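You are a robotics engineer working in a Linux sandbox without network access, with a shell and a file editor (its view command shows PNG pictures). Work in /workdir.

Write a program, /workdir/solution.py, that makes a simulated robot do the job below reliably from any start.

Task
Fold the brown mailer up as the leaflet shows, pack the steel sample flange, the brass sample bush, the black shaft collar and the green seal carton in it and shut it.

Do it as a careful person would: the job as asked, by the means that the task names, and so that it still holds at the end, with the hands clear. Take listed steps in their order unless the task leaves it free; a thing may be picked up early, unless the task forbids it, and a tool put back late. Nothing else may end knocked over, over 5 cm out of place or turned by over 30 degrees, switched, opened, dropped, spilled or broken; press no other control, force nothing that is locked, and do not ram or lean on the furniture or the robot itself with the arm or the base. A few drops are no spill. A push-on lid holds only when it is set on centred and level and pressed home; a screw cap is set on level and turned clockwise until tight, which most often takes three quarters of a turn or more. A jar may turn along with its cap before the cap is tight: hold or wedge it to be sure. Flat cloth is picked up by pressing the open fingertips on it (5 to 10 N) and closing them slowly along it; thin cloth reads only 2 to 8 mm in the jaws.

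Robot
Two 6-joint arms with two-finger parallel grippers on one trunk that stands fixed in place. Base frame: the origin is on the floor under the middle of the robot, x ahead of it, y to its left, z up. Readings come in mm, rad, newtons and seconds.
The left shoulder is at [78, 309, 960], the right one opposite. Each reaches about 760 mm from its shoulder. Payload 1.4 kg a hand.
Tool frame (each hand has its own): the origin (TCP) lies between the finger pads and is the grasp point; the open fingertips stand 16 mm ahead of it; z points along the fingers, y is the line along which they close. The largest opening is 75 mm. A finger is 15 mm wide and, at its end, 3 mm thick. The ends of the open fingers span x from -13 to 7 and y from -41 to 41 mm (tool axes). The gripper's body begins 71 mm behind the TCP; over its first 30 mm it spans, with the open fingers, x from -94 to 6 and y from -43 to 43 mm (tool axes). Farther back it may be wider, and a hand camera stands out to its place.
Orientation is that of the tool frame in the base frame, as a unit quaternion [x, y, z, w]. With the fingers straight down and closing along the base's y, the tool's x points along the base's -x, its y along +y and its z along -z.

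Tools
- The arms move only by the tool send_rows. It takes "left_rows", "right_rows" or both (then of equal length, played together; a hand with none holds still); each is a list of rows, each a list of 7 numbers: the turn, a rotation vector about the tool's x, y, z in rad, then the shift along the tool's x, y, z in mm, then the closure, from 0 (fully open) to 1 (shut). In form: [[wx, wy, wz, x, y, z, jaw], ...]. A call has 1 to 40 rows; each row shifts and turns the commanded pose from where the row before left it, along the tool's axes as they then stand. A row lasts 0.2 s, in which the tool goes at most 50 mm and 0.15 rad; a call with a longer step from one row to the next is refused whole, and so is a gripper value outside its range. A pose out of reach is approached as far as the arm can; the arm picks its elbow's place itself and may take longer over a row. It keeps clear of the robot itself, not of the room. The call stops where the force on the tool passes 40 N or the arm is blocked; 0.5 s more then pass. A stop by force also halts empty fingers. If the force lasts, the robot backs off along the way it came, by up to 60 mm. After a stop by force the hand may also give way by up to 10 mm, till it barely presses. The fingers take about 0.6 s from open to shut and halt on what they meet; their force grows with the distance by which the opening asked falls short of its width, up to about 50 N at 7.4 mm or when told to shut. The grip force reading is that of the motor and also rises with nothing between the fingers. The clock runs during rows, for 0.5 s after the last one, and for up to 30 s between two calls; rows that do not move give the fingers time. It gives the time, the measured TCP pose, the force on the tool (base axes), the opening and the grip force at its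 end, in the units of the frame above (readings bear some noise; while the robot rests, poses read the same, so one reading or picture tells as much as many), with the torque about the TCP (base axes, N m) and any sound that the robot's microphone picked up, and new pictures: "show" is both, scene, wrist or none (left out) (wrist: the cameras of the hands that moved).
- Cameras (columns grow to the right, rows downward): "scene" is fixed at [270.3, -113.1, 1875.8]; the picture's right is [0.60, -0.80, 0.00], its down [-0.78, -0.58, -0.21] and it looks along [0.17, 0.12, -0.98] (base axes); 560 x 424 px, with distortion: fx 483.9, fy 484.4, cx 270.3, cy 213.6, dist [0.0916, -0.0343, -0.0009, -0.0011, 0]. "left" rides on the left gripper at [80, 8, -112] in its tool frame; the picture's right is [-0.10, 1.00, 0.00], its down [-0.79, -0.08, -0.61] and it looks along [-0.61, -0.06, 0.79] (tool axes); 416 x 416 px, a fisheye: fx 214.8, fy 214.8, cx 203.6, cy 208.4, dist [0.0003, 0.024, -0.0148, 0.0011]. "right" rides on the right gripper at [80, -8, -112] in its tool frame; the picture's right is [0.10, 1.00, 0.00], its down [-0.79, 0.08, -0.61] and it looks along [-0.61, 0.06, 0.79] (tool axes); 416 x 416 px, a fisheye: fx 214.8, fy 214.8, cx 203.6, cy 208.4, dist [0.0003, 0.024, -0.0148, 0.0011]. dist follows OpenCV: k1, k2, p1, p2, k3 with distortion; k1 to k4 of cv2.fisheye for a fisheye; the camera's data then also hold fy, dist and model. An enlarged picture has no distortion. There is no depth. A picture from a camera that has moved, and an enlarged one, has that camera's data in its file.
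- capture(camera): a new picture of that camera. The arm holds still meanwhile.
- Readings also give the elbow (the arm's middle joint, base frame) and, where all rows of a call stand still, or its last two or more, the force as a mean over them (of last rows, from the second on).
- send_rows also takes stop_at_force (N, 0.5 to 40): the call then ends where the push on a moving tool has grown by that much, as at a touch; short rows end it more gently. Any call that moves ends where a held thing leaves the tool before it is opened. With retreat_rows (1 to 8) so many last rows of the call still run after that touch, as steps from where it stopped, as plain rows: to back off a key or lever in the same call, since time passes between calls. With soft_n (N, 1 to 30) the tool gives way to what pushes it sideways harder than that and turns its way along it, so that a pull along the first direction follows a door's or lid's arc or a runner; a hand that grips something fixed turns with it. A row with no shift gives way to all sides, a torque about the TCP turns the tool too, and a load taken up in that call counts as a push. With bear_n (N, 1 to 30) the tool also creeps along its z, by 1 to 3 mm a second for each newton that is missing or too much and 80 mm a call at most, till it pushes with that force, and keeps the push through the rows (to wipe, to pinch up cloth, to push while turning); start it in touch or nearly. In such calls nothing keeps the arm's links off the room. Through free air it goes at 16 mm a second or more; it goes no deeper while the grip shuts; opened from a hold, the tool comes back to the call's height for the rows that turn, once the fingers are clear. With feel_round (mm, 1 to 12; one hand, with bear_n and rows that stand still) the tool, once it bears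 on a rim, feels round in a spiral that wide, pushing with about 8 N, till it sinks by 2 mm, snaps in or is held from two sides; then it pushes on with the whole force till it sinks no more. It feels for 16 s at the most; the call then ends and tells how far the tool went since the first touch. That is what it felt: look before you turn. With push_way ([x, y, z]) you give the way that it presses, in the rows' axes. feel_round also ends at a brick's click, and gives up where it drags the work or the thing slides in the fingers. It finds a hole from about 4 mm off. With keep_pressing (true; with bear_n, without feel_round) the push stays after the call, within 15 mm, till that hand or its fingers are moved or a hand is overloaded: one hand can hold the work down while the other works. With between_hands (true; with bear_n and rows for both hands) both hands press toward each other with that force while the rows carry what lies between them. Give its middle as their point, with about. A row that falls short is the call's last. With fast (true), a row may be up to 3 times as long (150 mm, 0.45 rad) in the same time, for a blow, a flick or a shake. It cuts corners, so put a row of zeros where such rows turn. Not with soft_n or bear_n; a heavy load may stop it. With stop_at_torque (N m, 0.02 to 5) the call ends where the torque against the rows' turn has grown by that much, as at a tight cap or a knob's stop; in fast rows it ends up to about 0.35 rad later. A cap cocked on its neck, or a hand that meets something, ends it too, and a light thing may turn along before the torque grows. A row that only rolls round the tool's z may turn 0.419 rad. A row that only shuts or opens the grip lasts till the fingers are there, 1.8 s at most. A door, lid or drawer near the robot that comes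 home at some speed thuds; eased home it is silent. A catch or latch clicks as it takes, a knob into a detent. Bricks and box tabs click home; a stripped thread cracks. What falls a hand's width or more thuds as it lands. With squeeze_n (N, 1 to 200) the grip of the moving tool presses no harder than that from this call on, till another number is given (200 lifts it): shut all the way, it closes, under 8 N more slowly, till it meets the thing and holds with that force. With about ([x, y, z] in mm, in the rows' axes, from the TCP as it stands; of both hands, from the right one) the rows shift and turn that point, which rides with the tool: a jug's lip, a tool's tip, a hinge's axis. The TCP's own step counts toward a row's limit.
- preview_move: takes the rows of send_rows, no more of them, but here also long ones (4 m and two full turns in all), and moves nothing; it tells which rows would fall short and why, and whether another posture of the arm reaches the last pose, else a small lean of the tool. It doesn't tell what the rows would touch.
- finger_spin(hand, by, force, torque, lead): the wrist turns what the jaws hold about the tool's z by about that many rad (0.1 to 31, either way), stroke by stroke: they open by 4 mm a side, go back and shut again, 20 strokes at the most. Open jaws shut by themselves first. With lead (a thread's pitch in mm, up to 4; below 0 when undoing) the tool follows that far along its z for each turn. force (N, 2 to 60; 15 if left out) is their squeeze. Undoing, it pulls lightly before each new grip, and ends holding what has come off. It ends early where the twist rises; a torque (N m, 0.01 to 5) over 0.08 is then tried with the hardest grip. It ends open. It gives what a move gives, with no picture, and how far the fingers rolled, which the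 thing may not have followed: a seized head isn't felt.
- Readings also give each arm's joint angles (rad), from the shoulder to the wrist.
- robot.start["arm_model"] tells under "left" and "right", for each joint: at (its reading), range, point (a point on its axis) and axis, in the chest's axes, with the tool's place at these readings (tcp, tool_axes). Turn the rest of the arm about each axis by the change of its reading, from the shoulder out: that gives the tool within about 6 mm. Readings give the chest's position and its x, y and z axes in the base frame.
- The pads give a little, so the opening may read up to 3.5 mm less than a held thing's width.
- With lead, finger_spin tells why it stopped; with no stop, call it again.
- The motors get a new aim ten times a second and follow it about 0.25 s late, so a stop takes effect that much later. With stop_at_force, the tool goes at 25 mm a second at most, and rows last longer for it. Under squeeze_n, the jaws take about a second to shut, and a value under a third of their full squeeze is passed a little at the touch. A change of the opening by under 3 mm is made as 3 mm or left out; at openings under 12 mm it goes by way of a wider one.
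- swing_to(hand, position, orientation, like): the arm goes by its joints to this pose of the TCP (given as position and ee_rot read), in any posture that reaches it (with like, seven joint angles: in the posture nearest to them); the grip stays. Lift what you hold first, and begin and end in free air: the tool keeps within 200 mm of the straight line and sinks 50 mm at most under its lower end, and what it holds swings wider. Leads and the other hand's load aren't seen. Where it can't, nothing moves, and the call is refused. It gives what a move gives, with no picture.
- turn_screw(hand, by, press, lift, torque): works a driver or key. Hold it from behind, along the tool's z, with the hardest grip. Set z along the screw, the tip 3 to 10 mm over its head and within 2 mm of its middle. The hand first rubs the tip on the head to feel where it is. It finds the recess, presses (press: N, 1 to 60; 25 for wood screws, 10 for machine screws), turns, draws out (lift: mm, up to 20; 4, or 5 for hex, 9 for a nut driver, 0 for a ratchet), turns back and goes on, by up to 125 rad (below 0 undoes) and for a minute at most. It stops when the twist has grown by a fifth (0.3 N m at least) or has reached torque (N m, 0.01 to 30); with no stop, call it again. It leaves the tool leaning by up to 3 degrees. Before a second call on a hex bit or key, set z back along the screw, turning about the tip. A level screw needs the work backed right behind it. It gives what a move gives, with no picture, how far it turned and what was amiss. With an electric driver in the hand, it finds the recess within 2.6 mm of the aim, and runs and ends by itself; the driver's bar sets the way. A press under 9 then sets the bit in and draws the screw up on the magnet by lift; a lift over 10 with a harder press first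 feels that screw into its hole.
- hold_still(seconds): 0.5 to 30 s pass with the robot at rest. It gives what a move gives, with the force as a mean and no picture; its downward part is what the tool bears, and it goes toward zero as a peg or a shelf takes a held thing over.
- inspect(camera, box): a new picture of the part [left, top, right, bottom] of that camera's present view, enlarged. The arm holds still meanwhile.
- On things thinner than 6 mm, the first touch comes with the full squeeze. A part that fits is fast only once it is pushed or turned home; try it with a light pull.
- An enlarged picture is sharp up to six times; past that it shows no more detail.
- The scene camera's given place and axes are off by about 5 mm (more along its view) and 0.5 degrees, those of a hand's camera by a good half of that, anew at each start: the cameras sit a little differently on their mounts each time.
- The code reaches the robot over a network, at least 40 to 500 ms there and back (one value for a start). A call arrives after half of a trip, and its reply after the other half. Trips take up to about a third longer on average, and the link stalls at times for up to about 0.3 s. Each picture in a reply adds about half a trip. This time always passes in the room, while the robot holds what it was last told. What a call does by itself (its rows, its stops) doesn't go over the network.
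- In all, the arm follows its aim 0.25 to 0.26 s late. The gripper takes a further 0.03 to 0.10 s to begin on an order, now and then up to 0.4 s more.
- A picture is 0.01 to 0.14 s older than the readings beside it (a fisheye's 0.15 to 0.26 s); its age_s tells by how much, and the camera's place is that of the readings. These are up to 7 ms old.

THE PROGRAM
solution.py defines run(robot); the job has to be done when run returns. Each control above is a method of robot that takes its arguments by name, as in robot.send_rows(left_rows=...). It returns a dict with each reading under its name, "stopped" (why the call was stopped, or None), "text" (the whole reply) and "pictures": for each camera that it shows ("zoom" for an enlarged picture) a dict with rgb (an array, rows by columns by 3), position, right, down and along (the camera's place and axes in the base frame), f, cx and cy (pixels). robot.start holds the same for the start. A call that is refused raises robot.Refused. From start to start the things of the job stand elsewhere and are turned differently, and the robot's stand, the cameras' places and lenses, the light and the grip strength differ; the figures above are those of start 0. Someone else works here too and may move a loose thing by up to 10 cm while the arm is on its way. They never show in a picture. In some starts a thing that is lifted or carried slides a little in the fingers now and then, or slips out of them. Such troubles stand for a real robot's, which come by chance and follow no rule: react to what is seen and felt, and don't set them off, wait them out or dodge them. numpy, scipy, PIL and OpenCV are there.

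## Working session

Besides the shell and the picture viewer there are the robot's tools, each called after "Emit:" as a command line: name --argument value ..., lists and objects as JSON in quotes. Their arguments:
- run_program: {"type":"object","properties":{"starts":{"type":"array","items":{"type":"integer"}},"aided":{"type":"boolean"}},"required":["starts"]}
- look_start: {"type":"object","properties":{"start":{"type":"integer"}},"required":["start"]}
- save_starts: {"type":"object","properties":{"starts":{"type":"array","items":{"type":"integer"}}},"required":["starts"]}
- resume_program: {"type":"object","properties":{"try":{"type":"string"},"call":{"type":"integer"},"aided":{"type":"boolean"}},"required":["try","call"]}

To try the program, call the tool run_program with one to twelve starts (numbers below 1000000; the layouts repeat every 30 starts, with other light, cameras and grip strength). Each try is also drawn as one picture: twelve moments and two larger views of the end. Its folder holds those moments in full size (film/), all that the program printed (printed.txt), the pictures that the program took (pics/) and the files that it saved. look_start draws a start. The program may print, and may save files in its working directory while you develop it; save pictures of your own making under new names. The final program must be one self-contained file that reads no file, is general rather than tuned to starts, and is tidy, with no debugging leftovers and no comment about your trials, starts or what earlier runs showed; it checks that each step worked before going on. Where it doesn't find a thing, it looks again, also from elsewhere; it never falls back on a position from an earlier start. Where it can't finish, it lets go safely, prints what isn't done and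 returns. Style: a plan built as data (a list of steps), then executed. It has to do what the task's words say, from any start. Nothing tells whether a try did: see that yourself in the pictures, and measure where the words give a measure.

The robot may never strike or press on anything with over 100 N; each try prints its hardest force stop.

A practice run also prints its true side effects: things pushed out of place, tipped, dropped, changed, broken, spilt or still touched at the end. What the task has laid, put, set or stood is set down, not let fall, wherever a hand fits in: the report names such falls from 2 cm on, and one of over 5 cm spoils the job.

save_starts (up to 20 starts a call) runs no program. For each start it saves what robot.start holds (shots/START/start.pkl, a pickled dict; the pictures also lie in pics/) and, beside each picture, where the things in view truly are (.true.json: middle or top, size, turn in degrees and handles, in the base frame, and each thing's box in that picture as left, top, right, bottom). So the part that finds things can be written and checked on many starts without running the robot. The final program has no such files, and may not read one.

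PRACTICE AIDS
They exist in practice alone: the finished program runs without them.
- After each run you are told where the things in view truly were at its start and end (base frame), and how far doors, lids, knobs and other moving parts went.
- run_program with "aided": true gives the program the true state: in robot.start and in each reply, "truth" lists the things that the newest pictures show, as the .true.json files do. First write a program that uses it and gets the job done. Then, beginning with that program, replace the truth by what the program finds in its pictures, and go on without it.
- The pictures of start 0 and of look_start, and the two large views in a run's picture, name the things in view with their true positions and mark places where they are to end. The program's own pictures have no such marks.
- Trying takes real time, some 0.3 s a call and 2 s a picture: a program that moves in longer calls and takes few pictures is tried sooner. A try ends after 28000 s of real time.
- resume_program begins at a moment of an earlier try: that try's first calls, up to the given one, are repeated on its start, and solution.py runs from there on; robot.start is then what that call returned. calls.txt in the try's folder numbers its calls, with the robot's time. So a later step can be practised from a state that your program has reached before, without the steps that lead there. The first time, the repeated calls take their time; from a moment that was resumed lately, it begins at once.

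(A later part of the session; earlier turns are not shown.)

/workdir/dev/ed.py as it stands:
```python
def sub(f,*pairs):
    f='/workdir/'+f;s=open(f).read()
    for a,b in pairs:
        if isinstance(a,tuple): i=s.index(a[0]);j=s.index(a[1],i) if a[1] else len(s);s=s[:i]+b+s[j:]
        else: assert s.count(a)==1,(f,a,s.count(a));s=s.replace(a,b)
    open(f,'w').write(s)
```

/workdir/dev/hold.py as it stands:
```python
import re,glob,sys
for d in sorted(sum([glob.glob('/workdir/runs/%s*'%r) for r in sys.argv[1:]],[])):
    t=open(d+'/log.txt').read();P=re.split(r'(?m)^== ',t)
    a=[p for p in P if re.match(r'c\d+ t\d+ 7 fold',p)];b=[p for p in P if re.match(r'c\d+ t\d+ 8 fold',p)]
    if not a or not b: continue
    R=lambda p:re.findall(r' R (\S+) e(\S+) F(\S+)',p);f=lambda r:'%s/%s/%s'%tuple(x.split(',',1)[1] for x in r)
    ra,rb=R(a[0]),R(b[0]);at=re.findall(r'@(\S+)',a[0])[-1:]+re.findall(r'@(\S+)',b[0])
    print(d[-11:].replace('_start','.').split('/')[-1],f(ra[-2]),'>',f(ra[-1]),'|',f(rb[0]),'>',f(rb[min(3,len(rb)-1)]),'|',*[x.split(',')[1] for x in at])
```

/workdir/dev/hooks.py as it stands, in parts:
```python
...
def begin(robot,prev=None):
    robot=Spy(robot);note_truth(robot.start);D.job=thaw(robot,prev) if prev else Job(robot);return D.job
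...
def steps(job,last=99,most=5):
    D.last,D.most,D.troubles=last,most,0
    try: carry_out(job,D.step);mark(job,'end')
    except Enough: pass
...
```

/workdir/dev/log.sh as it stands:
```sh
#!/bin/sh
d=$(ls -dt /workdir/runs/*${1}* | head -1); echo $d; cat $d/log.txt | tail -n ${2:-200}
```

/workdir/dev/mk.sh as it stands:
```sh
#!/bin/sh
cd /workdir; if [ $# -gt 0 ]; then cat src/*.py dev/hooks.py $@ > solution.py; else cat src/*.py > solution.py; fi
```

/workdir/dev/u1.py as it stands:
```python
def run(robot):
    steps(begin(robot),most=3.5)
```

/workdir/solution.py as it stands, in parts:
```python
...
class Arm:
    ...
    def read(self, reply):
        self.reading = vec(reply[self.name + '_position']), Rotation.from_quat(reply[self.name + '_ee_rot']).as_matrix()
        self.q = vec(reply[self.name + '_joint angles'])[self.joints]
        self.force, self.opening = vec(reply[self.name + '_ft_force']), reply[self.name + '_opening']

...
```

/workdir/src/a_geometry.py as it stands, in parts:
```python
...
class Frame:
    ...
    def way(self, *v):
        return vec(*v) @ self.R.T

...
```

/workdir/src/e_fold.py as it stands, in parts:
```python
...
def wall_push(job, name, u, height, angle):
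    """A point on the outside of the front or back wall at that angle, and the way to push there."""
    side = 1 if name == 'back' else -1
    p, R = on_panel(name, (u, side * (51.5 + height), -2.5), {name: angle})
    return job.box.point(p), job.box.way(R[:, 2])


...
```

```bash
cd /workdir && diff bak/src_073/e_fold.py src/e_fold.py; python3 dev/hold.py 072 073; grep -A32 '7 fold the front' runs/073_start34/log.txt | tail -14; grep -A26 '8 fold the back' runs/073_start34/log.txt | head -30
```

```text
74a75,76
>     job.go({1: Aim(wall_push(job, 'front', u, 43, 148)[0], force=box.way(0, 10, -17)), -1: job.brace(-1, box.way(0, 4, 0))},
>            hold=2)
76c78
<     job.arm[1].steady = job.box.way(0, 4.5, -15)
---
>     job.arm[1].steady = box.way(0, 5, -19)
79c81
<     job.look({'front': 142, 'right front ear': -15, 'left front ear': -15})
---
>     job.look({'front': 144, 'right front ear': -15, 'left front ear': -15})
072.31 -20,29/-1,-1/-4,4 > -23,19/-2,-10/-2,11 | -23,18/-2,-11/-5,11 > -22,17/-2,-12/-2,12 | -46 -28
072.32 -23,28/-4,-2/-5,4 > -23,21/0,-6/-1,12 | -24,20/1,-7/-2,10 > -22,19/1,-8/-1,12 | -21
072.42 -21,29/-2,-0/-4,6 > -26,20/-5,-9/-2,8 | -26,20/-4,-9/-3,8 > -25,19/-5,-10/-2,10 | -49 -29
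072.43 -22,29/-3,-1/-6,5 > -23,24/-1,-5/-0,9 | -23,23/1,-5/-3,9 > -22,22/0,-7/-1,11 | -38 -24
072.44 -24,29/-5,-1/-6,6 > -26,22/-2,-8/-0,9 | -24,21/-1,-9/-3,8 > -24,21/-1,-9/0,11 | -50 -32
072.45 -22,30/-2,-0/-5,4 > -25,20/-4,-9/-2,8 | -23,18/-1,-12/-3,6 > -32,17/-5,-12/-3,12 | -40 -41 -40 -40 -40 -40 -24
072.46 -23,29/-4,-1/-6,6 > -24,23/-1,-6/-1,10 | -23,23/0,-7/-4,7 > -22,22/1,-7/-1,11 | -49 -47 -33
072.47 -20,31/-1,1/-5,6 > -24,22/-3,-9/-1,8 | -22,21/-3,-10/-4,10 > -21,20/-3,-11/-1,10 | -29
072.48 -20,31/-1,2/-4,5 > -20,26/0,-5/-1,8 | -22,25/0,-6/-4,9 > -22,24/-1,-8/-0,8 | -38 -24
072.51 -19,32/0,2/-4,4 > -21,23/-2,-9/-1,8 | -22,23/-2,-9/-5,8 > -20,22/-2,-10/-1,9 | -41 -24
072.57 -23,27/-4,-3/-6,5 > -22,22/1,-5/-3,14 | -23,21/2,-6/-5,14 > -21,20/3,-7/-1,12 | -40 -27
073.33 -20,32/-1,3/-5,4 > -25,22/-5,-10/-1,7 | -24,22/-4,-11/-2,9 > -25,21/-4,-12/-2,10 | -24
073.34 -21,31/-1,1/-5,6 > -26,22/-5,-10/-2,10 | -26,17/-4,-15/-3,8 > -44,1/-14,-31/-2,7 | -41 -31 -25 -46 -32 -2
073.35 -20,30/-1,-0/-6,6 > -19,24/1,-6/-1,11 | -22,24/2,-6/-3,10 > -20,22/3,-7/-0,10 | -37 -27
073.36 -22,30/-3,-0/-5,6 > -22,24/1,-6/-0,9 | -21,23/2,-7/-4,9 > -20,23/2,-7/0,10 | -32
073.38 -21,31/-2,1/-6,6 > -26,22/-5,-9/-2,8 | -25,21/-4,-10/-5,9 > -26,20/-4,-10/-1,10 | -43 -41 -22
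073.39 -21,31/-1,1/-6,6 > -24,22/-3,-8/-1,10 | -22,22/-2,-9/-3,10 > -22,22/-3,-9/-1,8 | -27
073.41 -22,29/-3,-1/-6,6 > -27,21/-5,-8/-2,8 | -26,17/-3,-12/-4,9 > -33,17/-5,-12/-2,10 | -40 -40 -40 -24
073.49 -22,28/-3,-1/-6,5 > -24,21/-1,-7/-1,9 | -24,21/-0,-7/-5,8 > -24,20/-0,-9/-1,10 | -42 -27
073.50 -21,30/-2,1/-5,6 > -23,23/-2,-7/-0,10 | -22,23/-1,-8/-4,10 > -22,22/-1,-8/-2,11 | -25
073.52 -22,30/-3,1/-7,7 > -22,26/-0,-5/-1,10 | -19,25/2,-6/-2,9 > -20,24/1,-7/0,10 | -44 -42 -30
073.84 -22,29/-3,-0/-6,6 > -24,23/-2,-7/-1,8 | -25,22/-2,-8/-4,8 > -23,20/-2,-9/-2,11 | -40 -23
073.87 -21,31/-1,1/-5,6 > -20,25/1,-6/-2,10 | -20,24/2,-7/-4,9 > -19,23/2,-8/-0,11 | -44 -28
== c192 t365 8 fold the back wall up
c193 L 11,269,70 e1,1,-0 F-2,0,-0
c194 L 8,268,13 e-2,0,-1 F0,-0,2
c195 L 5,268,-4 e-5,1,-4 F0,1,3
c196 L 6,264,-4 e0,6,0 F0,9,4 R 21,-26,17 e-6,-4,-15 F0,-3,8 lfe=-1 fw=136 rfe=-1 @398,-31,-3,0
c197 L 5,246,78 e-1,-1,0 F-1,5,0 R 21,-27,16 e-5,-4,-15 F1,-5,8 bw=12 lid=14 fl=5
c198 L 5,211,119 e-1,-9,-3 F0,2,-1 R 21,-27,16 e-5,-4,-15 F1,-3,8 lid=36
c199 L 5,280,128 e-0,-1,-2 F1,-0,-0 bw=-0 lid=9 fl=1
c200 L 13,301,70 e3,1,-0 F-2,-2,1
   look c202 err -3,0,-0.7 bw -1(-0) lid 10(9) fl 0(1)
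c203 L 7,299,68 e-3,-1,-2 F1,0,-0
c204 L 11,228,8 e1,2,-2 F3,2,-2 lid=16
c205 L 9,147,153 e-1,-2,5 F0,2,0 R 19,-44,1 e-12,-14,-31 F2,-2,7 fw=95 @396,-25,-3,35
c206 R 18,-45,0 e-12,-14,-31 F2,1,4 fw=91 @358,-46,4,95
== c192 t365 8 fold the back wall up
c193 L 11,269,70 e1,1,-0 F-2,0,-0
c194 L 8,268,13 e-2,0,-1 F0,-0,2
c195 L 5,268,-4 e-5,1,-4 F0,1,3
c196 L 6,264,-4 e0,6,0 F0,9,4 R 21,-26,17 e-6,-4,-15 F0,-3,8 lfe=-1 fw=136 rfe=-1 @398,-31,-3,0
c197 L 5,246,78 e-1,-1,0 F-1,5,0 R 21,-27,16 e-5,-4,-15 F1,-5,8 bw=12 lid=14 fl=5
c198 L 5,211,119 e-1,-9,-3 F0,2,-1 R 21,-27,16 e-5,-4,-15 F1,-3,8 lid=36
c199 L 5,280,128 e-0,-1,-2 F1,-0,-0 bw=-0 lid=9 fl=1
c200 L 13,301,70 e3,1,-0 F-2,-2,1
   look c202 err -3,0,-0.7 bw -1(-0) lid 10(9) fl 0(1)
c203 L 7,299,68 e-3,-1,-2 F1,0,-0
c204 L 11,228,8 e1,2,-2 F3,2,-2 lid=16
c205 L 9,147,153 e-1,-2,5 F0,2,0 R 19,-44,1 e-12,-14,-31 F2,-2,7 fw=95 @396,-25,-3,35
c206 R 18,-45,0 e-12,-14,-31 F2,1,4 fw=91 @358,-46,4,95
c207 L 7,129,24 e-3,-1,-2 F1,0,-1 fw=82 lid=11 @285,-32,2,33
   !! heard: thud, thud
c208 L 11,58,54 e1,-12,14 F1,-0,-2 R 18,-44,1 e-12,-13,-30 F0,-1,4 @313,-2,-165,158
c209 L 7,37,46 e-3,-7,2 F0,0,-2 R 19,-44,1 e-12,-13,-30 F1,-2,6
c210 L 9,19,31 e-1,-0,-0 F-2,1,0 R 19,-44,1 e-12,-13,-30 F-0,-1,5
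c211 L -4,29,-4 e-14,12,-31 F-0,3,9
c213 L -4,187,83 e-0,2,-2 F-0,-1,-1
c214 R 21,-185,87 e1,-0,2 F-1,1,0
TROUBLE Trouble('the mailer is not seen where it should be')
== c217 t427 8 stand clear
TROUBLE Trouble('the mailer is not seen where it should be')
== c221 t432 8 stand clear
TROUBLE Trouble('the mailer is not seen where it should be')
```

```bash
cd /workdir && python3 - <<'E'
import sys;sys.path.insert(0,'dev')
from ed import sub
sub('src/e_fold.py',("wall_push(job, 'front', u, 43, 148)[0], force=box.way(0, 10, -17))","wall_push(job, 'front', u, 43, 145)[0], force=box.way(0, 8, -12))"),
("box.way(0, 5, -19)","box.way(0, 6, -14)"))
E
cat > dev/u2.py <<'E'
def run(robot):
    steps(begin(robot,'073_start34'),last=9,most=2.5)
E
sh dev/mk.sh dev/u2.py
```

```text
(no output)
```

Emit:
resume_program --try "073_start34" --call 173 --aided true

```text
start 34: the program ran to its end; ended at 429 s after 46 calls; force stops 0; side effects: none; picture: runs/075_start34/film.png
truly, at the start (base frame, mm): brown mailer middle [459.0, -147.0, 721.0], turned -102.0 degrees; steel sample flange middle [440.0, 139.0, 729.0], turned -24.0 degrees; brown mailer inside top [463.0, -148.0, 723.0], turned -102.0 degrees; brass sample bush middle [657.0, 74.0, 730.0], turned -63.0 degrees; black shaft collar middle [589.0, -423.0, 729.0], turned -118.0 degrees; green seal carton middle [576.0, -513.0, 729.0], turned -82.0 degrees; brown mailer left front ear middle [404.0, -21.0, 721.0], turned to -0.0 degrees (shut 90.0, open 0.0); brown mailer front wall middle [380.0, -131.0, 721.0], turned to 0.0 degrees (shut 90.0, open 0.0); brown mailer left outer wall middle [484.0, -27.0, 721.0], turned to -0.0 degrees (shut 90.0, open 0.0); brown mailer left wall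 top middle [490.0, 5.0, 721.0], turned to -0.0 degrees (shut 90.0, open 0.0); brown mailer left inner wall middle [497.0, 36.0, 721.0], turned to -0.0 degrees (shut 90.0, open 0.0); brown mailer right front ear middle [359.0, -241.0, 721.0], turned to -0.0 degrees (shut 90.0, open 0.0); brown mailer left back ear middle [559.0, -53.0, 721.0], turned to 0.0 degrees (shut 90.0, open 0.0); brown mailer back wall middle [538.0, -163.0, 721.0], turned to -0.0 degrees (shut 90.0, open 0.0); brown mailer right outer wall middle [434.0, -267.0, 721.0], turned to -0.0 degrees (shut 90.0, open 0.0); brown mailer right inner wall middle [421.0, -329.0, 721.0], turned to -0.0 degrees (shut 90.0, open 0.0)
truly, at the end (base frame, mm): brown mailer middle [397.0, -14.0, 722.0], turned -7.0 degrees; brown mailer inside top [398.0, -10.0, 723.0], turned -7.0 degrees; black shaft collar middle [589.0, -423.0, 729.0], turned -118.0 degrees; green seal carton middle [576.0, -513.0, 729.0], turned -82.0 degrees; brown mailer tuck flap middle [407.0, 65.0, 902.0], turned to -0.3 degrees (shut 90.0, open 0.0); brown mailer lid middle [406.0, 53.0, 828.0], turned to -0.9 degrees (shut 90.0, open 0.0); brown mailer left lid wing middle [304.0, 66.0, 828.0], turned to 0.9 degrees (shut 90.0, open 0.0); brown mailer front wall middle [390.0, -66.0, 750.0], turned to 89.0 degrees (shut 90.0, open 0.0); brown mailer right lid wing middle [508.0, 40.0, 828.0], turned to 0.5 degrees (shut 90.0, open 0.0); brown mailer back wall middle [404.0, 41.0, 750.0], turned to 81.6 degrees (shut 90.0, open 0.0); brown mailer left front ear middle [279.0, -57.0, 749.0], turned to -14.5 degrees (shut 90.0, open 0.0); brown mailer left back ear middle [293.0, 56.0, 749.0], turned to -1.1 degrees (shut 90.0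, open 0.0); brown mailer right front ear middle [501.0, -86.0, 749.0], turned to -14.5 degrees (shut 90.0, open 0.0); brown mailer right back ear middle [516.0, 27.0, 749.0], turned to -1.1 degrees (shut 90.0, open 0.0); brown mailer left outer wall middle [276.0, 1.0, 721.0], turned to -1.3 degrees (shut 90.0, open 0.0); brown mailer right outer wall middle [519.0, -30.0, 722.0], turned to -0.0 degrees (shut 90.0, open 0.0)
truly, parts that move: brown mailer left front ear turns from 90 (shut) to 0 (open) degrees: -0 at the start, -29.6 to 0.1 on the way, -14.5 at the end; brown mailer front wall turns from 90 (shut) to 0 (open) degrees: 0 at the start, 0 to 148.8 on the way, 89 at the end; brown mailer left outer wall turns from 90 (shut) to 0 (open) degrees: -0 at the start, -1.3 to -0 on the way, -1.3 at the end; brown mailer left wall top turns from 90 (shut) to 0 (open) degrees: -0 at the start, -0 to -0 on the way, -0 at the end; brown mailer left inner wall turns from 90 (shut) to 0 (open) degrees: -0 at the start, -0 to -0 on the way, -0 at the end; brown mailer right front ear turns from 90 (shut) to 0 (open) degrees: -0 at the start, -29.6 to 0.3 on the way, -14.5 at the end; brown mailer left back ear turns from 90 (shut) to 0 (open) degrees: 0 at the start, -11.9 to 1.1 on the way, -1.1 at the end; brown mailer back wall turns from 90 (shut) to 0 (open) degrees: -0 at the start, -0 to 141.9 on the way, 81.6 at the end
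```

```bash
cd /workdir && sh dev/log.sh 075 | tail -n 42
```

```text
c175 L 25,31,14 e0,-1,-0 F-0,0,1
c176 L 23,35,-4 e-2,3,-7 F1,-1,14
c177 R 25,-115,70 e0,1,0 F-2,0,1
c178 R 25,-115,13 e0,1,-1 F-1,-1,2
c179 R 25,-116,0 e0,0,0 F2,1,6
c180 R 23,-105,0 e-2,1,0 F-1,-12,4 L 22,31,-3 e-3,-1,-6 F-1,4,16
c181 R 21,-86,41 e-3,-12,-8 F-1,-12,5 L 22,33,-3 e-3,1,-6 F-1,4,17 fw=45 @399,-40,-4,0
c182 R 22,-131,51 e2,0,-1 F3,1,0 L 21,34,-4 e-4,2,-7 F1,1,18 fw=18
c183 R 24,-149,60 e-1,1,-0 F1,-0,-0 op39
c184 R 24,-127,12 e-1,1,-0 F-2,0,0 op21
c185 R 23,-103,4 e-2,0,0 F2,-0,-1
c186 R 25,-80,37 e0,0,4 F2,-6,-3 L 22,34,-2 e-3,2,-5 F-0,3,20 fw=47 bw=3 @399,-40,-4,3
c187 R 24,-47,45 e-1,2,0 F3,-4,-1 L 22,34,-3 e-3,2,-6 F1,1,15 fw=96 bw=0 @399,-40,-4,0
c188 R 22,-21,30 e-3,-2,0 F-2,-5,6 L 22,34,-3 e-3,2,-6 F0,1,17 fw=136
c189 R 21,-18,26 e-4,0,-3 F0,-7,10 L 22,33,-3 e-3,1,-6 F0,4,18 lfe=-15 fw=142 rfe=-15
c190 R 22,-17,23 e0,1,-3 F1,-4,13 L 22,34,48 e1,1,1 F0,1,-2 lfe=-23 fw=147 rfe=-23
c191 L 9,202,90 e-1,2,-0 F2,-1,-1
   look c193 err -2,1,-0.6 fw 148(147) rfe 9(-25) lfe 10(-25)
== c193 t365 8 fold the back wall up
c194 L 11,268,69 e1,1,-1 F-3,1,0 lfe=-26 rfe=-26 @399,-38,-4,0
c195 L 9,269,12 e-1,1,-2 F2,-0,-1
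c196 L 5,268,-4 e-5,0,-4 F-1,0,1
c197 L 5,261,-4 e-0,3,-0 F1,7,3 R 23,-14,23 e-2,8,-3 F1,-5,13 @397,-34,-4,0
c198 L 5,242,78 e0,-1,0 F-0,7,-0 R 23,-14,23 e-2,8,-3 F2,-6,12 bw=12 lid=14 fl=5
c199 L 6,207,120 e1,-10,-3 F-0,3,-2 R 23,-14,22 e-2,8,-4 F1,-5,12 lfe=-28 rfe=-28 lid=37
c200 L 5,277,128 e-1,-0,-1 F2,-1,-0 bw=0 lid=9 fl=0
c201 L 11,300,71 e1,0,1 F-3,-2,-0
   look c203 err -2,-1,-0.5 rfe 12(-28) lfe 14(-28) bw -0(0) lid 10(9) fl -1(0)
c204 L 9,300,70 e-1,-0,0 F4,2,-2
c205 L 10,227,7 e0,1,-3 F0,2,-0 lid=17
c206 L 11,151,149 e1,1,1 F2,2,-1 R 26,-18,22 e-2,8,-4 F1,-2,11 bw=33 lid=34
c207 L 11,-17,170 e1,-2,5 F-2,2,2 R 26,-17,22 e-2,8,-4 F1,-2,12 bw=88
c208 L 9,128,29 e-1,-2,3 F-1,1,1 bw=39 lid=16 @397,-32,-5,0
c209 L 6,67,44 e-4,-3,3 F2,1,-3 R 25,-17,22 e-3,9,-4 F0,-5,12 bw=73
c210 L 10,42,45 e-0,-1,1 F2,2,-2 R 26,-17,23 e-2,8,-3 F1,-4,11 bw=104
c211 L 7,23,32 e-3,4,2 F-3,6,6 R 26,-17,22 e-3,8,-4 F1,-4,12 bw=131 lid=1
c212 L 6,22,30 e-4,3,0 F-3,5,8 R 26,-17,22 e-3,8,-4 F2,-3,11 lid=-2
c213 L 5,20,25 e-5,3,-2 F-0,5,15 lbe=-4 bw=139 rbe=-5 lid=-11
c215 L 5,184,87 e0,-1,2 F0,-1,-2 lbe=-12 bw=83 rbe=-1 lid=-1
c216 R 23,-185,86 e-2,-0,1 F-0,0,-1 lfe=-14 fw=89 rfe=-14 lbe=-1 @397,-14,-7,0
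   look c219 err 1,0,-0.8 fw 80(89) bw 82(82) lid -2(-1)
== c219 t428 9 stop
```

```bash
cd /workdir && cat src/f_pack.py src/g_shut.py src/h_plan.py
```

```text
# ---------------------------------------------------------------- the samples

# The hand that takes a sample, its place in the mailer, and the lean with which the hand fits between wall and lid.
Slot = namedtuple('Slot', 'side u v lean')
SLOTS = {FLANGE: Slot(-1, -38, -16, 25), BUSH: Slot(-1, -23, 30, 49),
         COLLAR: Slot(1, 28, 29, 49), CARTON: Slot(1, 22, -19, 23)}
PAD, ANY_LEAN, CARTON_WIDTH = vec(0, 0, 11), (10, 20, 30, 40, 47), 38
Grip = namedtuple('Grip', 'bearing lean width')


def leaning(bearing, lean):
    """Tool axes with the camera at that bearing, and the fingers leaning away from it."""
    return rot(Z, bearing) @ rot(Y, lean) @ axes(-Z, X)


def lookouts(s):
    return [aside(s)] + [Aim(vec(x, -s * y, TABLE + 235), WORLD.hand(lean, 0, 180), 75) for x, y, lean in (
        (480, 230, 40), (340, 300, 12), (470, 480, 35), (470, 90, 40))] + [view(s)]


def is_inside(job, name):
    """Whether a sample was last seen, or last held, within the walls of the folded mailer."""
    return job.locked and name in job.samples and (np.abs(job.box.local(job.samples[name].o)[:2]) < (85, 50)).all()


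def find_sample(job, name):
    """Looks for a sample from one place after another, and notes its neighbour too."""
    s = SLOTS[name].side
    for aim in lookouts(s):
        job.swing({s: aim})
        found = find_samples(job.hands.picture(s))
        job.samples.update({n: place for n, (place, _) in found.items() if SLOTS[n].side == s and n not in job.packed})
        if name in found:
            return
    if not is_inside(job, name):
        raise Trouble('the %s is not found' % name)


def room_round(job, name, q, width):
    """How far the open hand stays, in that posture, from the other samples, the mailer, the robot and the leaflet."""
    arm, half = job.arm[SLOTS[name].side], min(41, width / 2 + 17)
    hand = vec([(x, side * y, z) for side in (1, -1) for x, y, z in (
        (6, half, 16), (-6, half, 16), (-23, half + 3, -5), (8, half + 3, -10), (-42, 44, -26), (-92, 44, -50),
        (-92, 44, -95), (12, 44, -55), (92, 20, -100), (-44, 40, -190))])
    p, R, _ = arm.true(q)
    wrist = p + R @ (-44, 0, -166)
    motor = wrist + 120 * unit(arm.nominal(q)[2][4] + arm.flaws[6:9] - wrist)
    points = np.vstack([p + hand @ R.T, motor])
    gaps = [points[:, 0].min() - 195, max(620, p[0] + 45) - (points[:, 0] - .2 * (points[:, 2] - TABLE)).max()]
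    for other, place in job.samples.items():
        if other != name and other not in job.packed:
            u, v, z = place.local(points).T
            gaps.append(np.maximum(np.hypot(u, v) - SAMPLES[other].radius, z - 22).min())
    if job.folds.get('back', 0) > 45:
        gaps.append((np.abs(job.box.local(points)) - (135, 60, 215)).max(1).min())
    return min(gaps)


def choose_grip(job, name, to_pack):
    """The grip with which the hand best reaches a sample, or None. For packing it must also suit the sample's slot."""
    s, place, sample = SLOTS[name].side, job.samples[name], SAMPLES[name]
    arm, p, options = job.arm[s], place.point(0, 0, sample.grip_height), []
    for lean in [SLOTS[name].lean] if to_pack else ANY_LEAN:
        for turn in range(90, 450, 15 if name != CARTON else 180 if to_pack else 90):
            width = CARTON_WIDTH if name == CARTON and turn % 180 == 0 else sample.grip_width
            R, swing = leaning(place.yaw + turn, lean), s * wrap(place.yaw + turn - 180)
            if -85 < swing < 140:
                q, miss, tilt = map(vec, zip(*[arm.solve(p + Z * up, R, PAD) for up in (0, 80)]))
                slack, room = arm.slack(q), room_round(job, name, q[0], width)
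                if (miss + tilt).max() < 1 and slack > .14 and room > 0:
                    merit = min(room, 20) + 30 * min(slack, .4) - abs(swing - 15) / 20 - abs(lean - 25) / 10 + width / 2
                    options.append((merit, Grip(180 + s * swing, lean, width)))
    return max(options)[1] if options else None


def lower(job, s, p, above, short=8, **options):
    """Takes the pads down to p by way of p + above, making good the lag that is read on the way."""
    arm = job.arm[s]
    for stages, step in (([above], 15), ([Z * 7, Z * 0], 9)):
        lag = .8 * np.clip(arm.lag(), -8, 8)
        job.go({s: [Aim(p + lag + stage, at=PAD) for stage in stages]}, step, hold=1, **options)
    if arm.place()[2] > p[2] + short:
        job.go({s: Aim(p + above + Z * 55, at=PAD)}, **options)
        raise Trouble('something is under the hand')
    if arm.place()[2] > p[2] + 6:
        job.go({s: Aim(arm.place(), at=PAD)}, **options)


def is_held(job, name):
    """Whether a sample is in the fingers. One that has left them is taken to lie below the hand."""
    s = SLOTS[name].side
    held = abs(job.arm[s].opening + 1 - job.grip.width) < 5
    if job.holds[s] == name and not held:
        job.samples[name] = Frame(job.arm[s].place(PAD), 0)
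    job.holds[s] = name if held else None
    return held


def check_grip(job, name):
    if not is_held(job, name):
        raise Trouble('the %s is not in the fingers' % name)


def grasp(job, name, p):
    """Comes down on a sample and grips it. The flange is first centred, then gripped with the tips on its foot."""
    s, raised = SLOTS[name].side, job.over_foot * (name == FLANGE)
    lower(job, s, p + Z * raised, Z * (26 - raised))
    if name == FLANGE:
        job.go({s: Aim(opening=0, at=PAD)}, hold=4, squeeze_n=12)
        if not is_held(job, name):
            job.over_foot = np.clip(raised + 2 * np.sign(job.arm[s].opening - job.grip.width), 1, 9)
        check_grip(job, name)
        job.go({s: Aim(opening=job.grip.width + 5, at=PAD)}, hold=2, squeeze_n=200)
        job.go({s: Aim(job.arm[s].aim.p - Z * (raised + 2), force=-Z * 3, at=PAD)}, 4, hold=1)
    job.go({s: Aim(opening=0, force=job.arm[s].aim.force, at=PAD)}, hold=6, squeeze_n=14 if name == CARTON else 30)
    check_grip(job, name)
    job.go({s: Aim(job.arm[s].aim.p + Z * 35, at=PAD)}, 15, carrying=True)


def pick(job, name, to_pack):
    """Takes a sample from the table, after a last look from just above it."""
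    s, height = SLOTS[name].side, SAMPLES[name].grip_height
    for _ in range(4):
        grip, place = choose_grip(job, name, to_pack), job.samples[name]
        if grip is None:
            raise Trouble('the %s cannot be reached' % name)
        opening = min(75, grip.width + 26)
        job.swing({s: Aim(place.point(0, 0, height + 75), leaning(grip.bearing, grip.lean), opening, at=PAD)})
        found = find_samples(job.hands.picture(s))
        if name not in found:
            find_sample(job, name)
            continue
        seen = job.samples[name] = found[name][0]
        turn = wrap(2 * (seen.yaw - place.yaw)) / 2 * (name == CARTON)
        if norm(seen.o - place.o) < 15 and abs(turn) < 12:
            job.go({s: Aim(seen.point(0, 0, 60), leaning(grip.bearing + turn, grip.lean), at=PAD)})
            job.grip = grip
            return grasp(job, name, seen.point(0, 0, height))
    raise Trouble('the %s does not keep its place' % name)


def set_down(job, name, p, above=Z * 26, short=12):
    """Stands the held sample there and opens just enough to leave it."""
    s = SLOTS[name].side
    check_grip(job, name)
    lower(job, s, p + Z * (SAMPLES[name].grip_height - 1.5), above, short, carrying=True)
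    check_grip(job, name)
    job.go({s: Aim(opening=job.grip.width + 8, at=PAD)}, hold=2, squeeze_n=200)
    job.holds[s] = None


def put_aside(job, name):
    """Puts the held sample where it is out of the way and easy to reach."""
    s = SLOTS[name].side
    aim, crosswise = job.arm[s].aim, name == CARTON and job.grip.width == CARTON_WIDTH
    R = leaning(180 + s * (50 if crosswise else 25), job.grip.lean)
    others = [place.o for other, place in job.samples.items() if other != name and other not in job.packed]
    spot = max((vec(x, -s * 460, TABLE) for x in (475, 388, 560)),
               key=lambda p: min([85] + [norm(p - o) for o in others]) - 9 * job.arm[s].solve(p + Z * 48, R, PAD)[2])
    job.go({s: Aim(vec(*spot[:2], max(aim.p[2], TABLE + 48)), R, at=PAD)}, 25, carrying=True)
    set_down(job, name, spot)
    job.go({s: Aim(job.arm[s].aim.p + Z * 70, at=PAD)})
    job.samples[name] = Frame(spot, s * 50 if crosswise else 90 + s * 25)


def set_aside(job, name):
    pick(job, name, False)
    put_aside(job, name)


def clear_side(job, s):
    """Moves this side's samples out of reach of the blank and of the hands that will fold it."""
    names = [name for name in SAMPLES if SLOTS[name].side == s]
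    outline = job.box.point(np.vstack([edges[0] for edges in EDGES.values()]))
    clear = max(350, (-s * outline[:, 1]).max() + 15)
    job.swing({-s: aside(-s)}, hold=0)
    for name in names:
        find_sample(job, name)
    for name in sorted(names, key=lambda n: choose_grip(job, n, False) is None):
        if -s * job.samples[name].o[1] < clear + SAMPLES[name].radius:
            set_aside(job, name)


def pack(job, name):
    """Takes a sample over the side wall and stands it in its place, coming from in front of the lid."""
    s, u, v, lean = SLOTS[name]
    job.free_hands()
    job.look({'lid': job.folds['lid']})
    job.swing({-s: view(-s, y=s * 90)}, hold=0)
    find_sample(job, name)
    if is_inside(job, name):
        return job.packed.add(name)
    if choose_grip(job, name, True) is None:
        set_aside(job, name)
    pick(job, name, True)
    job.go({s: Aim(job.box.point(s * 200, -10, 52), leaning(job.box.yaw - 90, lean), at=PAD)}, 25, hold=1, carrying=True)
    job.look({'lid': job.folds['lid']})
    check_grip(job, name)
    box, slant = job.box, job.box.way(0, -max(v, 0) / 3, 25)
    job.go({s: [Aim(box.point(s * 165, -10, 92), leaning(box.yaw - 90, lean), at=PAD),
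                Aim(box.point(u, min(v, 10), 92), at=PAD)]}, 25, carrying=True)
    set_down(job, name, box.point(u, v, 3), slant, 24)
    job.packed.add(name)
    p = job.arm[s].aim.p
    job.go({s: [Aim(p + slant, at=PAD), Aim(p + 2 * slant + Z * 40, at=PAD)]}, 15)
    job.go({s: Aim(box.point(s * 110, -20, 150), at=PAD)})
    job.stand_back(s)

# ---------------------------------------------------------------- wings, flap and lid

# Angles of lid and flap: first the flap is bent past square, then it goes in behind the front wall.
BENDING = ((8, 36), (12, 45), (16, 56), (18, 70), (20, 82), (23, 91), (27, 98), (32, 102), (38, 105), (43, 108),
           (47, 110), (49, 111))
ENTERING = (51, 115), (53, 117), (56, 118), (60, 117), (65, 114), (70, 109)


def crease_wing(job, s):
    """Takes a wing in the fingers and turns it about its crease."""
    name = SIDE[s] + ' wing'

    def grip(wing, lid, back=0., **aim):
        return astride(job.box, name, (s * 114, 166), {**job.folds, name: wing, 'lid': lid}, 50, back, **aim)
    wing, lid = job.folds.get(name, 0), job.folds['lid']
    job.swing({s: grip(wing, lid, 70, opening=45)})
    job.go({s: grip(wing, lid)}, 20)
    pinch(job, s, 'wing')
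    job.go({s: [grip(a, -3) for a in np.linspace(wing + 10, 95, 8)]}, 10, hold=2)
    job.go({s: [grip(a, 0) for a in (75, 55)]}, 10)
    job.let_go(s)
    job.stand_back(s)
    job.look({name: 48, 'lid': 0})
    job.need(name, 20)


def fold_wing(job, s):
    """Pushes a wing round with one finger and pinches it to the lid, so that it springs back to square."""
    name = SIDE[s] + ' wing'
    hold_front(job, -s)
    if job.folds.get(name, 0) < 20:
        crease_wing(job, s)
    box, begin = job.box, max(job.folds[name], 34)
    R = box.hand(-s * 62, 0, 90 - s * 90)

    def spot(a, opening, off=0., push=0.):
        p, turned = on_panel(name, (s * 112, 146, -np.interp(a, (0, 90, 150), (4, 2, 0)) - off), {**job.folds, name: a})
        way = box.way(turned[:, 2])
        return Aim(box.point(p), R, opening, way * push, finger(R, -box.way(Y), opening)), way
    near = spot(begin, 60, 12)[0]
    job.swing({s: Aim(near.p + box.way(s * 65, 5, 35), R, 60, at=near.at)})
    job.go({s: near}, 20)
    job.sweep(s, [(*spot(a, 60), min(2.4 * (a - begin), crease_moment(90, a)) / 28)
                  for a in np.linspace(begin + 8, 135, 10)], 2, brace=.5)
    job.go({s: [spot(138, 32, push=4)[0], spot(152, 18, push=2)[0], spot(165, 8)[0]], -s: job.brace(-s, Z)}, 4, hold=5)
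    job.go({s: [spot(150, 25)[0], spot(130, 45)[0], spot(110, 60)[0], spot(90, 60, 5)[0], spot(88, 60, 60)[0]]}, 12)
    job.stand_back(s)
    job.look({name: 90, 'lid': job.folds['lid']})
    job.need(name, 74)
    job.folds[name] = 94


def flap_grip(box, lid, flap, back=0., **aim):
    return astride(box, 'flap', (50, 239), {'back': 89, 'lid': lid, 'flap': flap}, 45, back, **aim)


def fold_flap(job):
    """Takes the flap in the fingers and creases it."""
    job.free_hands()
    job.look({'lid': job.folds['lid']})
    box, lid, flap = job.box, job.folds['lid'], job.folds['flap']
    job.swing({1: flap_grip(box, lid, flap, 60, opening=45), -1: view(-1, y=60)})
    job.go({1: flap_grip(box, lid, flap)}, 15)
    pinch(job, 1, 'flap')
    job.go({1: [flap_grip(box, -a / 10, a, force=-Z * 4) for a in np.linspace(flap, 80, 7)[1:]]}, 8, hold=3)
    job.go({1: [flap_grip(box, -2, 60), flap_grip(box, 0, 40)]}, 8)
    job.let_go(1)
    job.stand_back(1)
    job.look({'flap': 38, 'lid': 0})
    job.need('flap', 26)


def lid_press(job, lid, push=0., off=0.):
    """The shut left hand on the lid, near its crease."""
    p, R = on_panel('lid', (-4, 150, -3 - off), {'back': 90, 'lid': lid})
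    hand = job.box.hand(42, np.interp(lid, (30, 50), (-24, -20)), 180)
    return Aim(job.box.point(p), hand, 0, job.box.way(R[:, 2]) * push)


def flap_push(job, rest, touch, lid, flap, bearing=False):
    """The shut right hand bends the flap and steers the lid by it. The left may bear against it on the lid."""
    p, R = on_panel('flap', touch, {'back': 90, 'lid': lid, 'flap': flap})
    lever, R = touch[1] - 209, job.box.R @ R
    press = np.interp(flap, (80, 100), (1, 5)) * np.interp(rest[0], (10, 45), (1, .5))
    press += np.interp(lid, (45, 58, 70), (0, 1, 4))
    push = np.clip(4.3 * (flap - rest[1]), 0, crease_moment(145, flap)) / lever
    spring = crease_moment(164, lid) * np.clip((lid - rest[0]) / (13 + .7 * abs(rest[0])), -.3, 1)
    drag = (spring - 40 * press * bearing - push * (lever + 100 * cosd(flap))) / (100 * sind(flap))
    hand = job.box.hand(-28, np.interp(lid + flap, (60, 170), (10, 30)), 0)
    return Push(Aim(job.box.point(p), hand, 0, R[:, 1] * np.clip(drag, -.7 * push, .7 * push)), R[:, 2], push,
                lid_press(job, lid, press) if bearing else None)


def steer_flap(job, rest, touch, path, bearing=False):
    """Takes lid and flap through these angles and sees where they get to. Gives the point of the flap that is touched."""
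    pushes = [flap_push(job, rest, touch, *angles, bearing) for angles in path]
    job.sweep(1, pushes, 2, 5, settle=0)
    job.look(dict(zip(('lid', 'flap'), path[-1])))
    job.need('flap', path[-1][1] - 16)
    R, t = folded({**job.folds, 'back': 90})['flap']
    return np.clip((job.box.local(pushes[-1].aim.p) - t) @ R, (0, 230, -13), (0, 252, 8))


def bear_on_lid(job):
    lid = job.folds['lid']
    job.go({-1: lid_press(job, lid, off=22)}, 20)
    job.go({-1: lid_press(job, lid, off=2)}, 6)
    job.holds[-1] = 'lid'


def tuck_flap(job):
    """Bends the flap past square while the lid is high, and then lowers it in behind the front wall."""
    job.free_hands()
    job.look({'lid': job.folds['lid'], 'flap': job.folds['flap']})
    rest = job.folds['lid'], job.folds['flap']
    if rest[0] > 50 and rest[1] > 80:
        return
    path = [(max(lid, min(rest[0] + 6, 50)), flap) for lid, flap in BENDING if flap > min(rest[1], 90) + 3]
    alone = max(1, sum(lid + flap < 135 for lid, flap in path))
    touch = vec(0, 247, -2.5)
    far, near = [flap_push(job, rest, touch - Z * off, *rest).aim for off in (35, 8)]
    job.swing({1: Aim(far.p + job.box.way(120, 0, 10), far.R, 0),
               -1: Aim(job.box.point(-150, 30, 150), job.box.hand(42, -10, 180), 0)})
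    job.go({1: far})
    job.go({1: near}, 15)
    touch = steer_flap(job, rest, touch, path[:alone])
    bear_on_lid(job)
    touch = steer_flap(job, rest, touch, path[alone:], True)
    job.sweep(1, [flap_push(job, rest, touch, *angles, True) for angles in ENTERING], 1, 4, settle=0)
    p = job.arm[1].place()
    job.go({-1: lid_press(job, 72, 8), 1: [Aim(p), Aim(p + job.box.way(0, -12, 6))]}, 6)
    job.go({1: Aim(p + job.box.way(90, -20, 70), job.box.hand(-30, 10, 0))}, 15)
    job.look({'lid': 74, 'flap': 100})
    job.need('flap', 82)


def shut_lid(job):
    """Presses the lid home and sees that it stays."""
    if job.holds[-1] != 'lid':
        job.swing({-1: lid_press(job, job.folds['lid'], off=70)})
        bear_on_lid(job)
    job.go({-1: [lid_press(job, a, n) for a, n in ((77, 11), (84, 13), (91, 16))]}, 4, hold=10)
    job.go({-1: [Aim(job.arm[-1].place(), force=-Z * 2), lid_press(job, 88, off=40)]}, 8)
    job.holds[-1] = None
    job.stand_back(1, -1)
    job.look({'lid': 88, 'flap': 90})
    job.need('lid', 78)


# ---------------------------------------------------------------- the plan

# After a failure the creases named are measured anew, and the plan is taken up so many steps back.
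Step = namedtuple('Step', 'what do details creases back', defaults=[(), (), 0])
ATTEMPTS = 6
PLAN = [
    Step('find the mailer', find_mailer),
    Step('calibrate the right hand', calibrate, [1], back=1),
    Step('calibrate the left hand', calibrate, [-1], back=2),
    Step('bring both hands to one frame', centre_frame),
    Step('clear the right of the table', clear_side, [1]),
    Step('clear the left of the table', clear_side, [-1]),
    Step('bring the blank to the work place', place_blank),
    Step('fold the front wall up', fold_front, [], ['front']),
    Step('fold the back wall up', fold_back, [], ['front', 'back', 'lid'], back=1),
    Step('turn the mailer', turn_mailer, [], ['front', 'back']),
    Step('fold the right ears in', fold_ears, [1], ['back']),
    Step('fold the left ears in', fold_ears, [-1], ['back']),
    Step('raise the left side', raise_side, [-1], ['back', 'left outer']),
    Step('raise the right side', raise_side, [1], ['back', 'right outer']),
    Step('roll and lock the right side', roll_side, [1], ['back', 'right outer', 'right top', 'right inner'], back=4),
    Step('roll and lock the left side', roll_side, [-1], ['left outer', 'left top', 'left inner'], back=5),
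    *[Step('pack the ' + name, pack, [name]) for name in SAMPLES],
    Step('fold the left wing in', fold_wing, [-1], ['lid', 'left wing']),
    Step('fold the right wing in', fold_wing, [1], ['lid', 'right wing']),
    Step('fold the flap', fold_flap, [], ['lid', 'flap']),
    Step('tuck the flap in', tuck_flap, [], ['lid', 'flap']),
    Step('shut the lid', shut_lid, [], ['lid', 'flap'], back=1),
]


def recover(job, step):
    """Puts down what is carried, lets go of the mailer and sees how it stands."""
    for name in list(job.holds.values()):
        if name in SAMPLES and is_held(job, name):
            put_aside(job, name)
    job.free_hands()
    if step.creases:
        job.look({name: job.folds.get(name, 0) for name in step.creases})


def attempt(job, what, do, *details):
    try:
        do(job, *details)
        return True
    except (Trouble, ValueError, job.robot.Refused) as trouble:
        print('Could not %s: %s.' % (what, trouble))
        return False


def carry_out(job, i=0):
    failures = [0] * len(PLAN)
    while i < len(PLAN):
        step = PLAN[i]
        if attempt(job, step.what, step.do, *step.details):
            i += 1
            continue
        failures[i] += 1
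        if not any(attempt(job, 'stand clear', recover, step) for _ in range(2)) or failures[i] == ATTEMPTS:
            return print('Not done: %s.' % '; '.join(step.what for step in PLAN[i:]))
        i -= step.back
    print('The mailer is folded, packed and shut.')


def run(robot):
    carry_out(Job(robot))
```

```bash
cd /workdir && sh dev/mk.sh && wc solution.py && awk 'length>125{print FILENAME": "FNR": "length}' solution.py; python3 - <<'E'
import ast,re,collections
src=open('/workdir/solution.py').read();t=ast.parse(src)
defs=[]
for n in ast.walk(t):
    if isinstance(n,(ast.FunctionDef,ast.ClassDef)): defs.append(n.name)
for n in t.body:
    if isinstance(n,ast.Assign):
        for x in ast.walk(n.targets[0]):
            if isinstance(x,ast.Name): defs.append(x.id)
    if isinstance(n,(ast.Import,ast.ImportFrom)): defs+= [a.asname or a.name for a in n.names]
print('unused',[d for d in defs if len(re.findall(r'\b%s\b'%d,src))<2])
for f in ast.walk(t):
    if isinstance(f,ast.FunctionDef):
        st=collections.Counter();ld=set()
        for x in ast.walk(f):
            if isinstance(x,ast.Name): (ld.add(x.id) if isinstance(x.ctx,ast.Load) else st.update([x.id]))
            if isinstance(x,ast.arg): st.update([x.arg])
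        u=[k for k in st if k not in ld and k not in('_','self')]
        if u: print(f.name,u)
E
head -30 solution.py; cp -r src bak/src_076; sh dev/mk.sh dev/u1.py; GAP=24 J=.3 timeout 500 python3 dev/dry2.py dev/u1.py 14 | tail -5
```

```text
 1768 11452 84411 solution.py
unused ['run']
"""Folds the brown mailer as its leaflet shows, packs the four samples in it and shuts it.

Lengths are in mm, forces in N and angles in degrees, except for joint angles (rad).
The mailer's own axes are u (along its length), v (toward the lid) and z (up from the table).
"""
import re
from collections import namedtuple

import cv2
import numpy as np
from scipy.ndimage import map_coordinates
from scipy.spatial.transform import Rotation

# ---------------------------------------------------------------- geometry

X, Y, Z = np.eye(3)
TABLE = 720.0


class Trouble(Exception):
    """A step did not work out."""


def vec(*v):
    return np.array(v[0] if len(v) == 1 else v, float)


def norm(v):
    return float(np.linalg.norm(v))

  r attempt:46/fold_flap:66 g217 h99 t131 x222..528 j0.25 l0 m99  
== c3 t0 23 tuck the flap in
== c3 t0 24 shut the lid
The mailer is folded, packed and shut.
== c3 t0 end
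```

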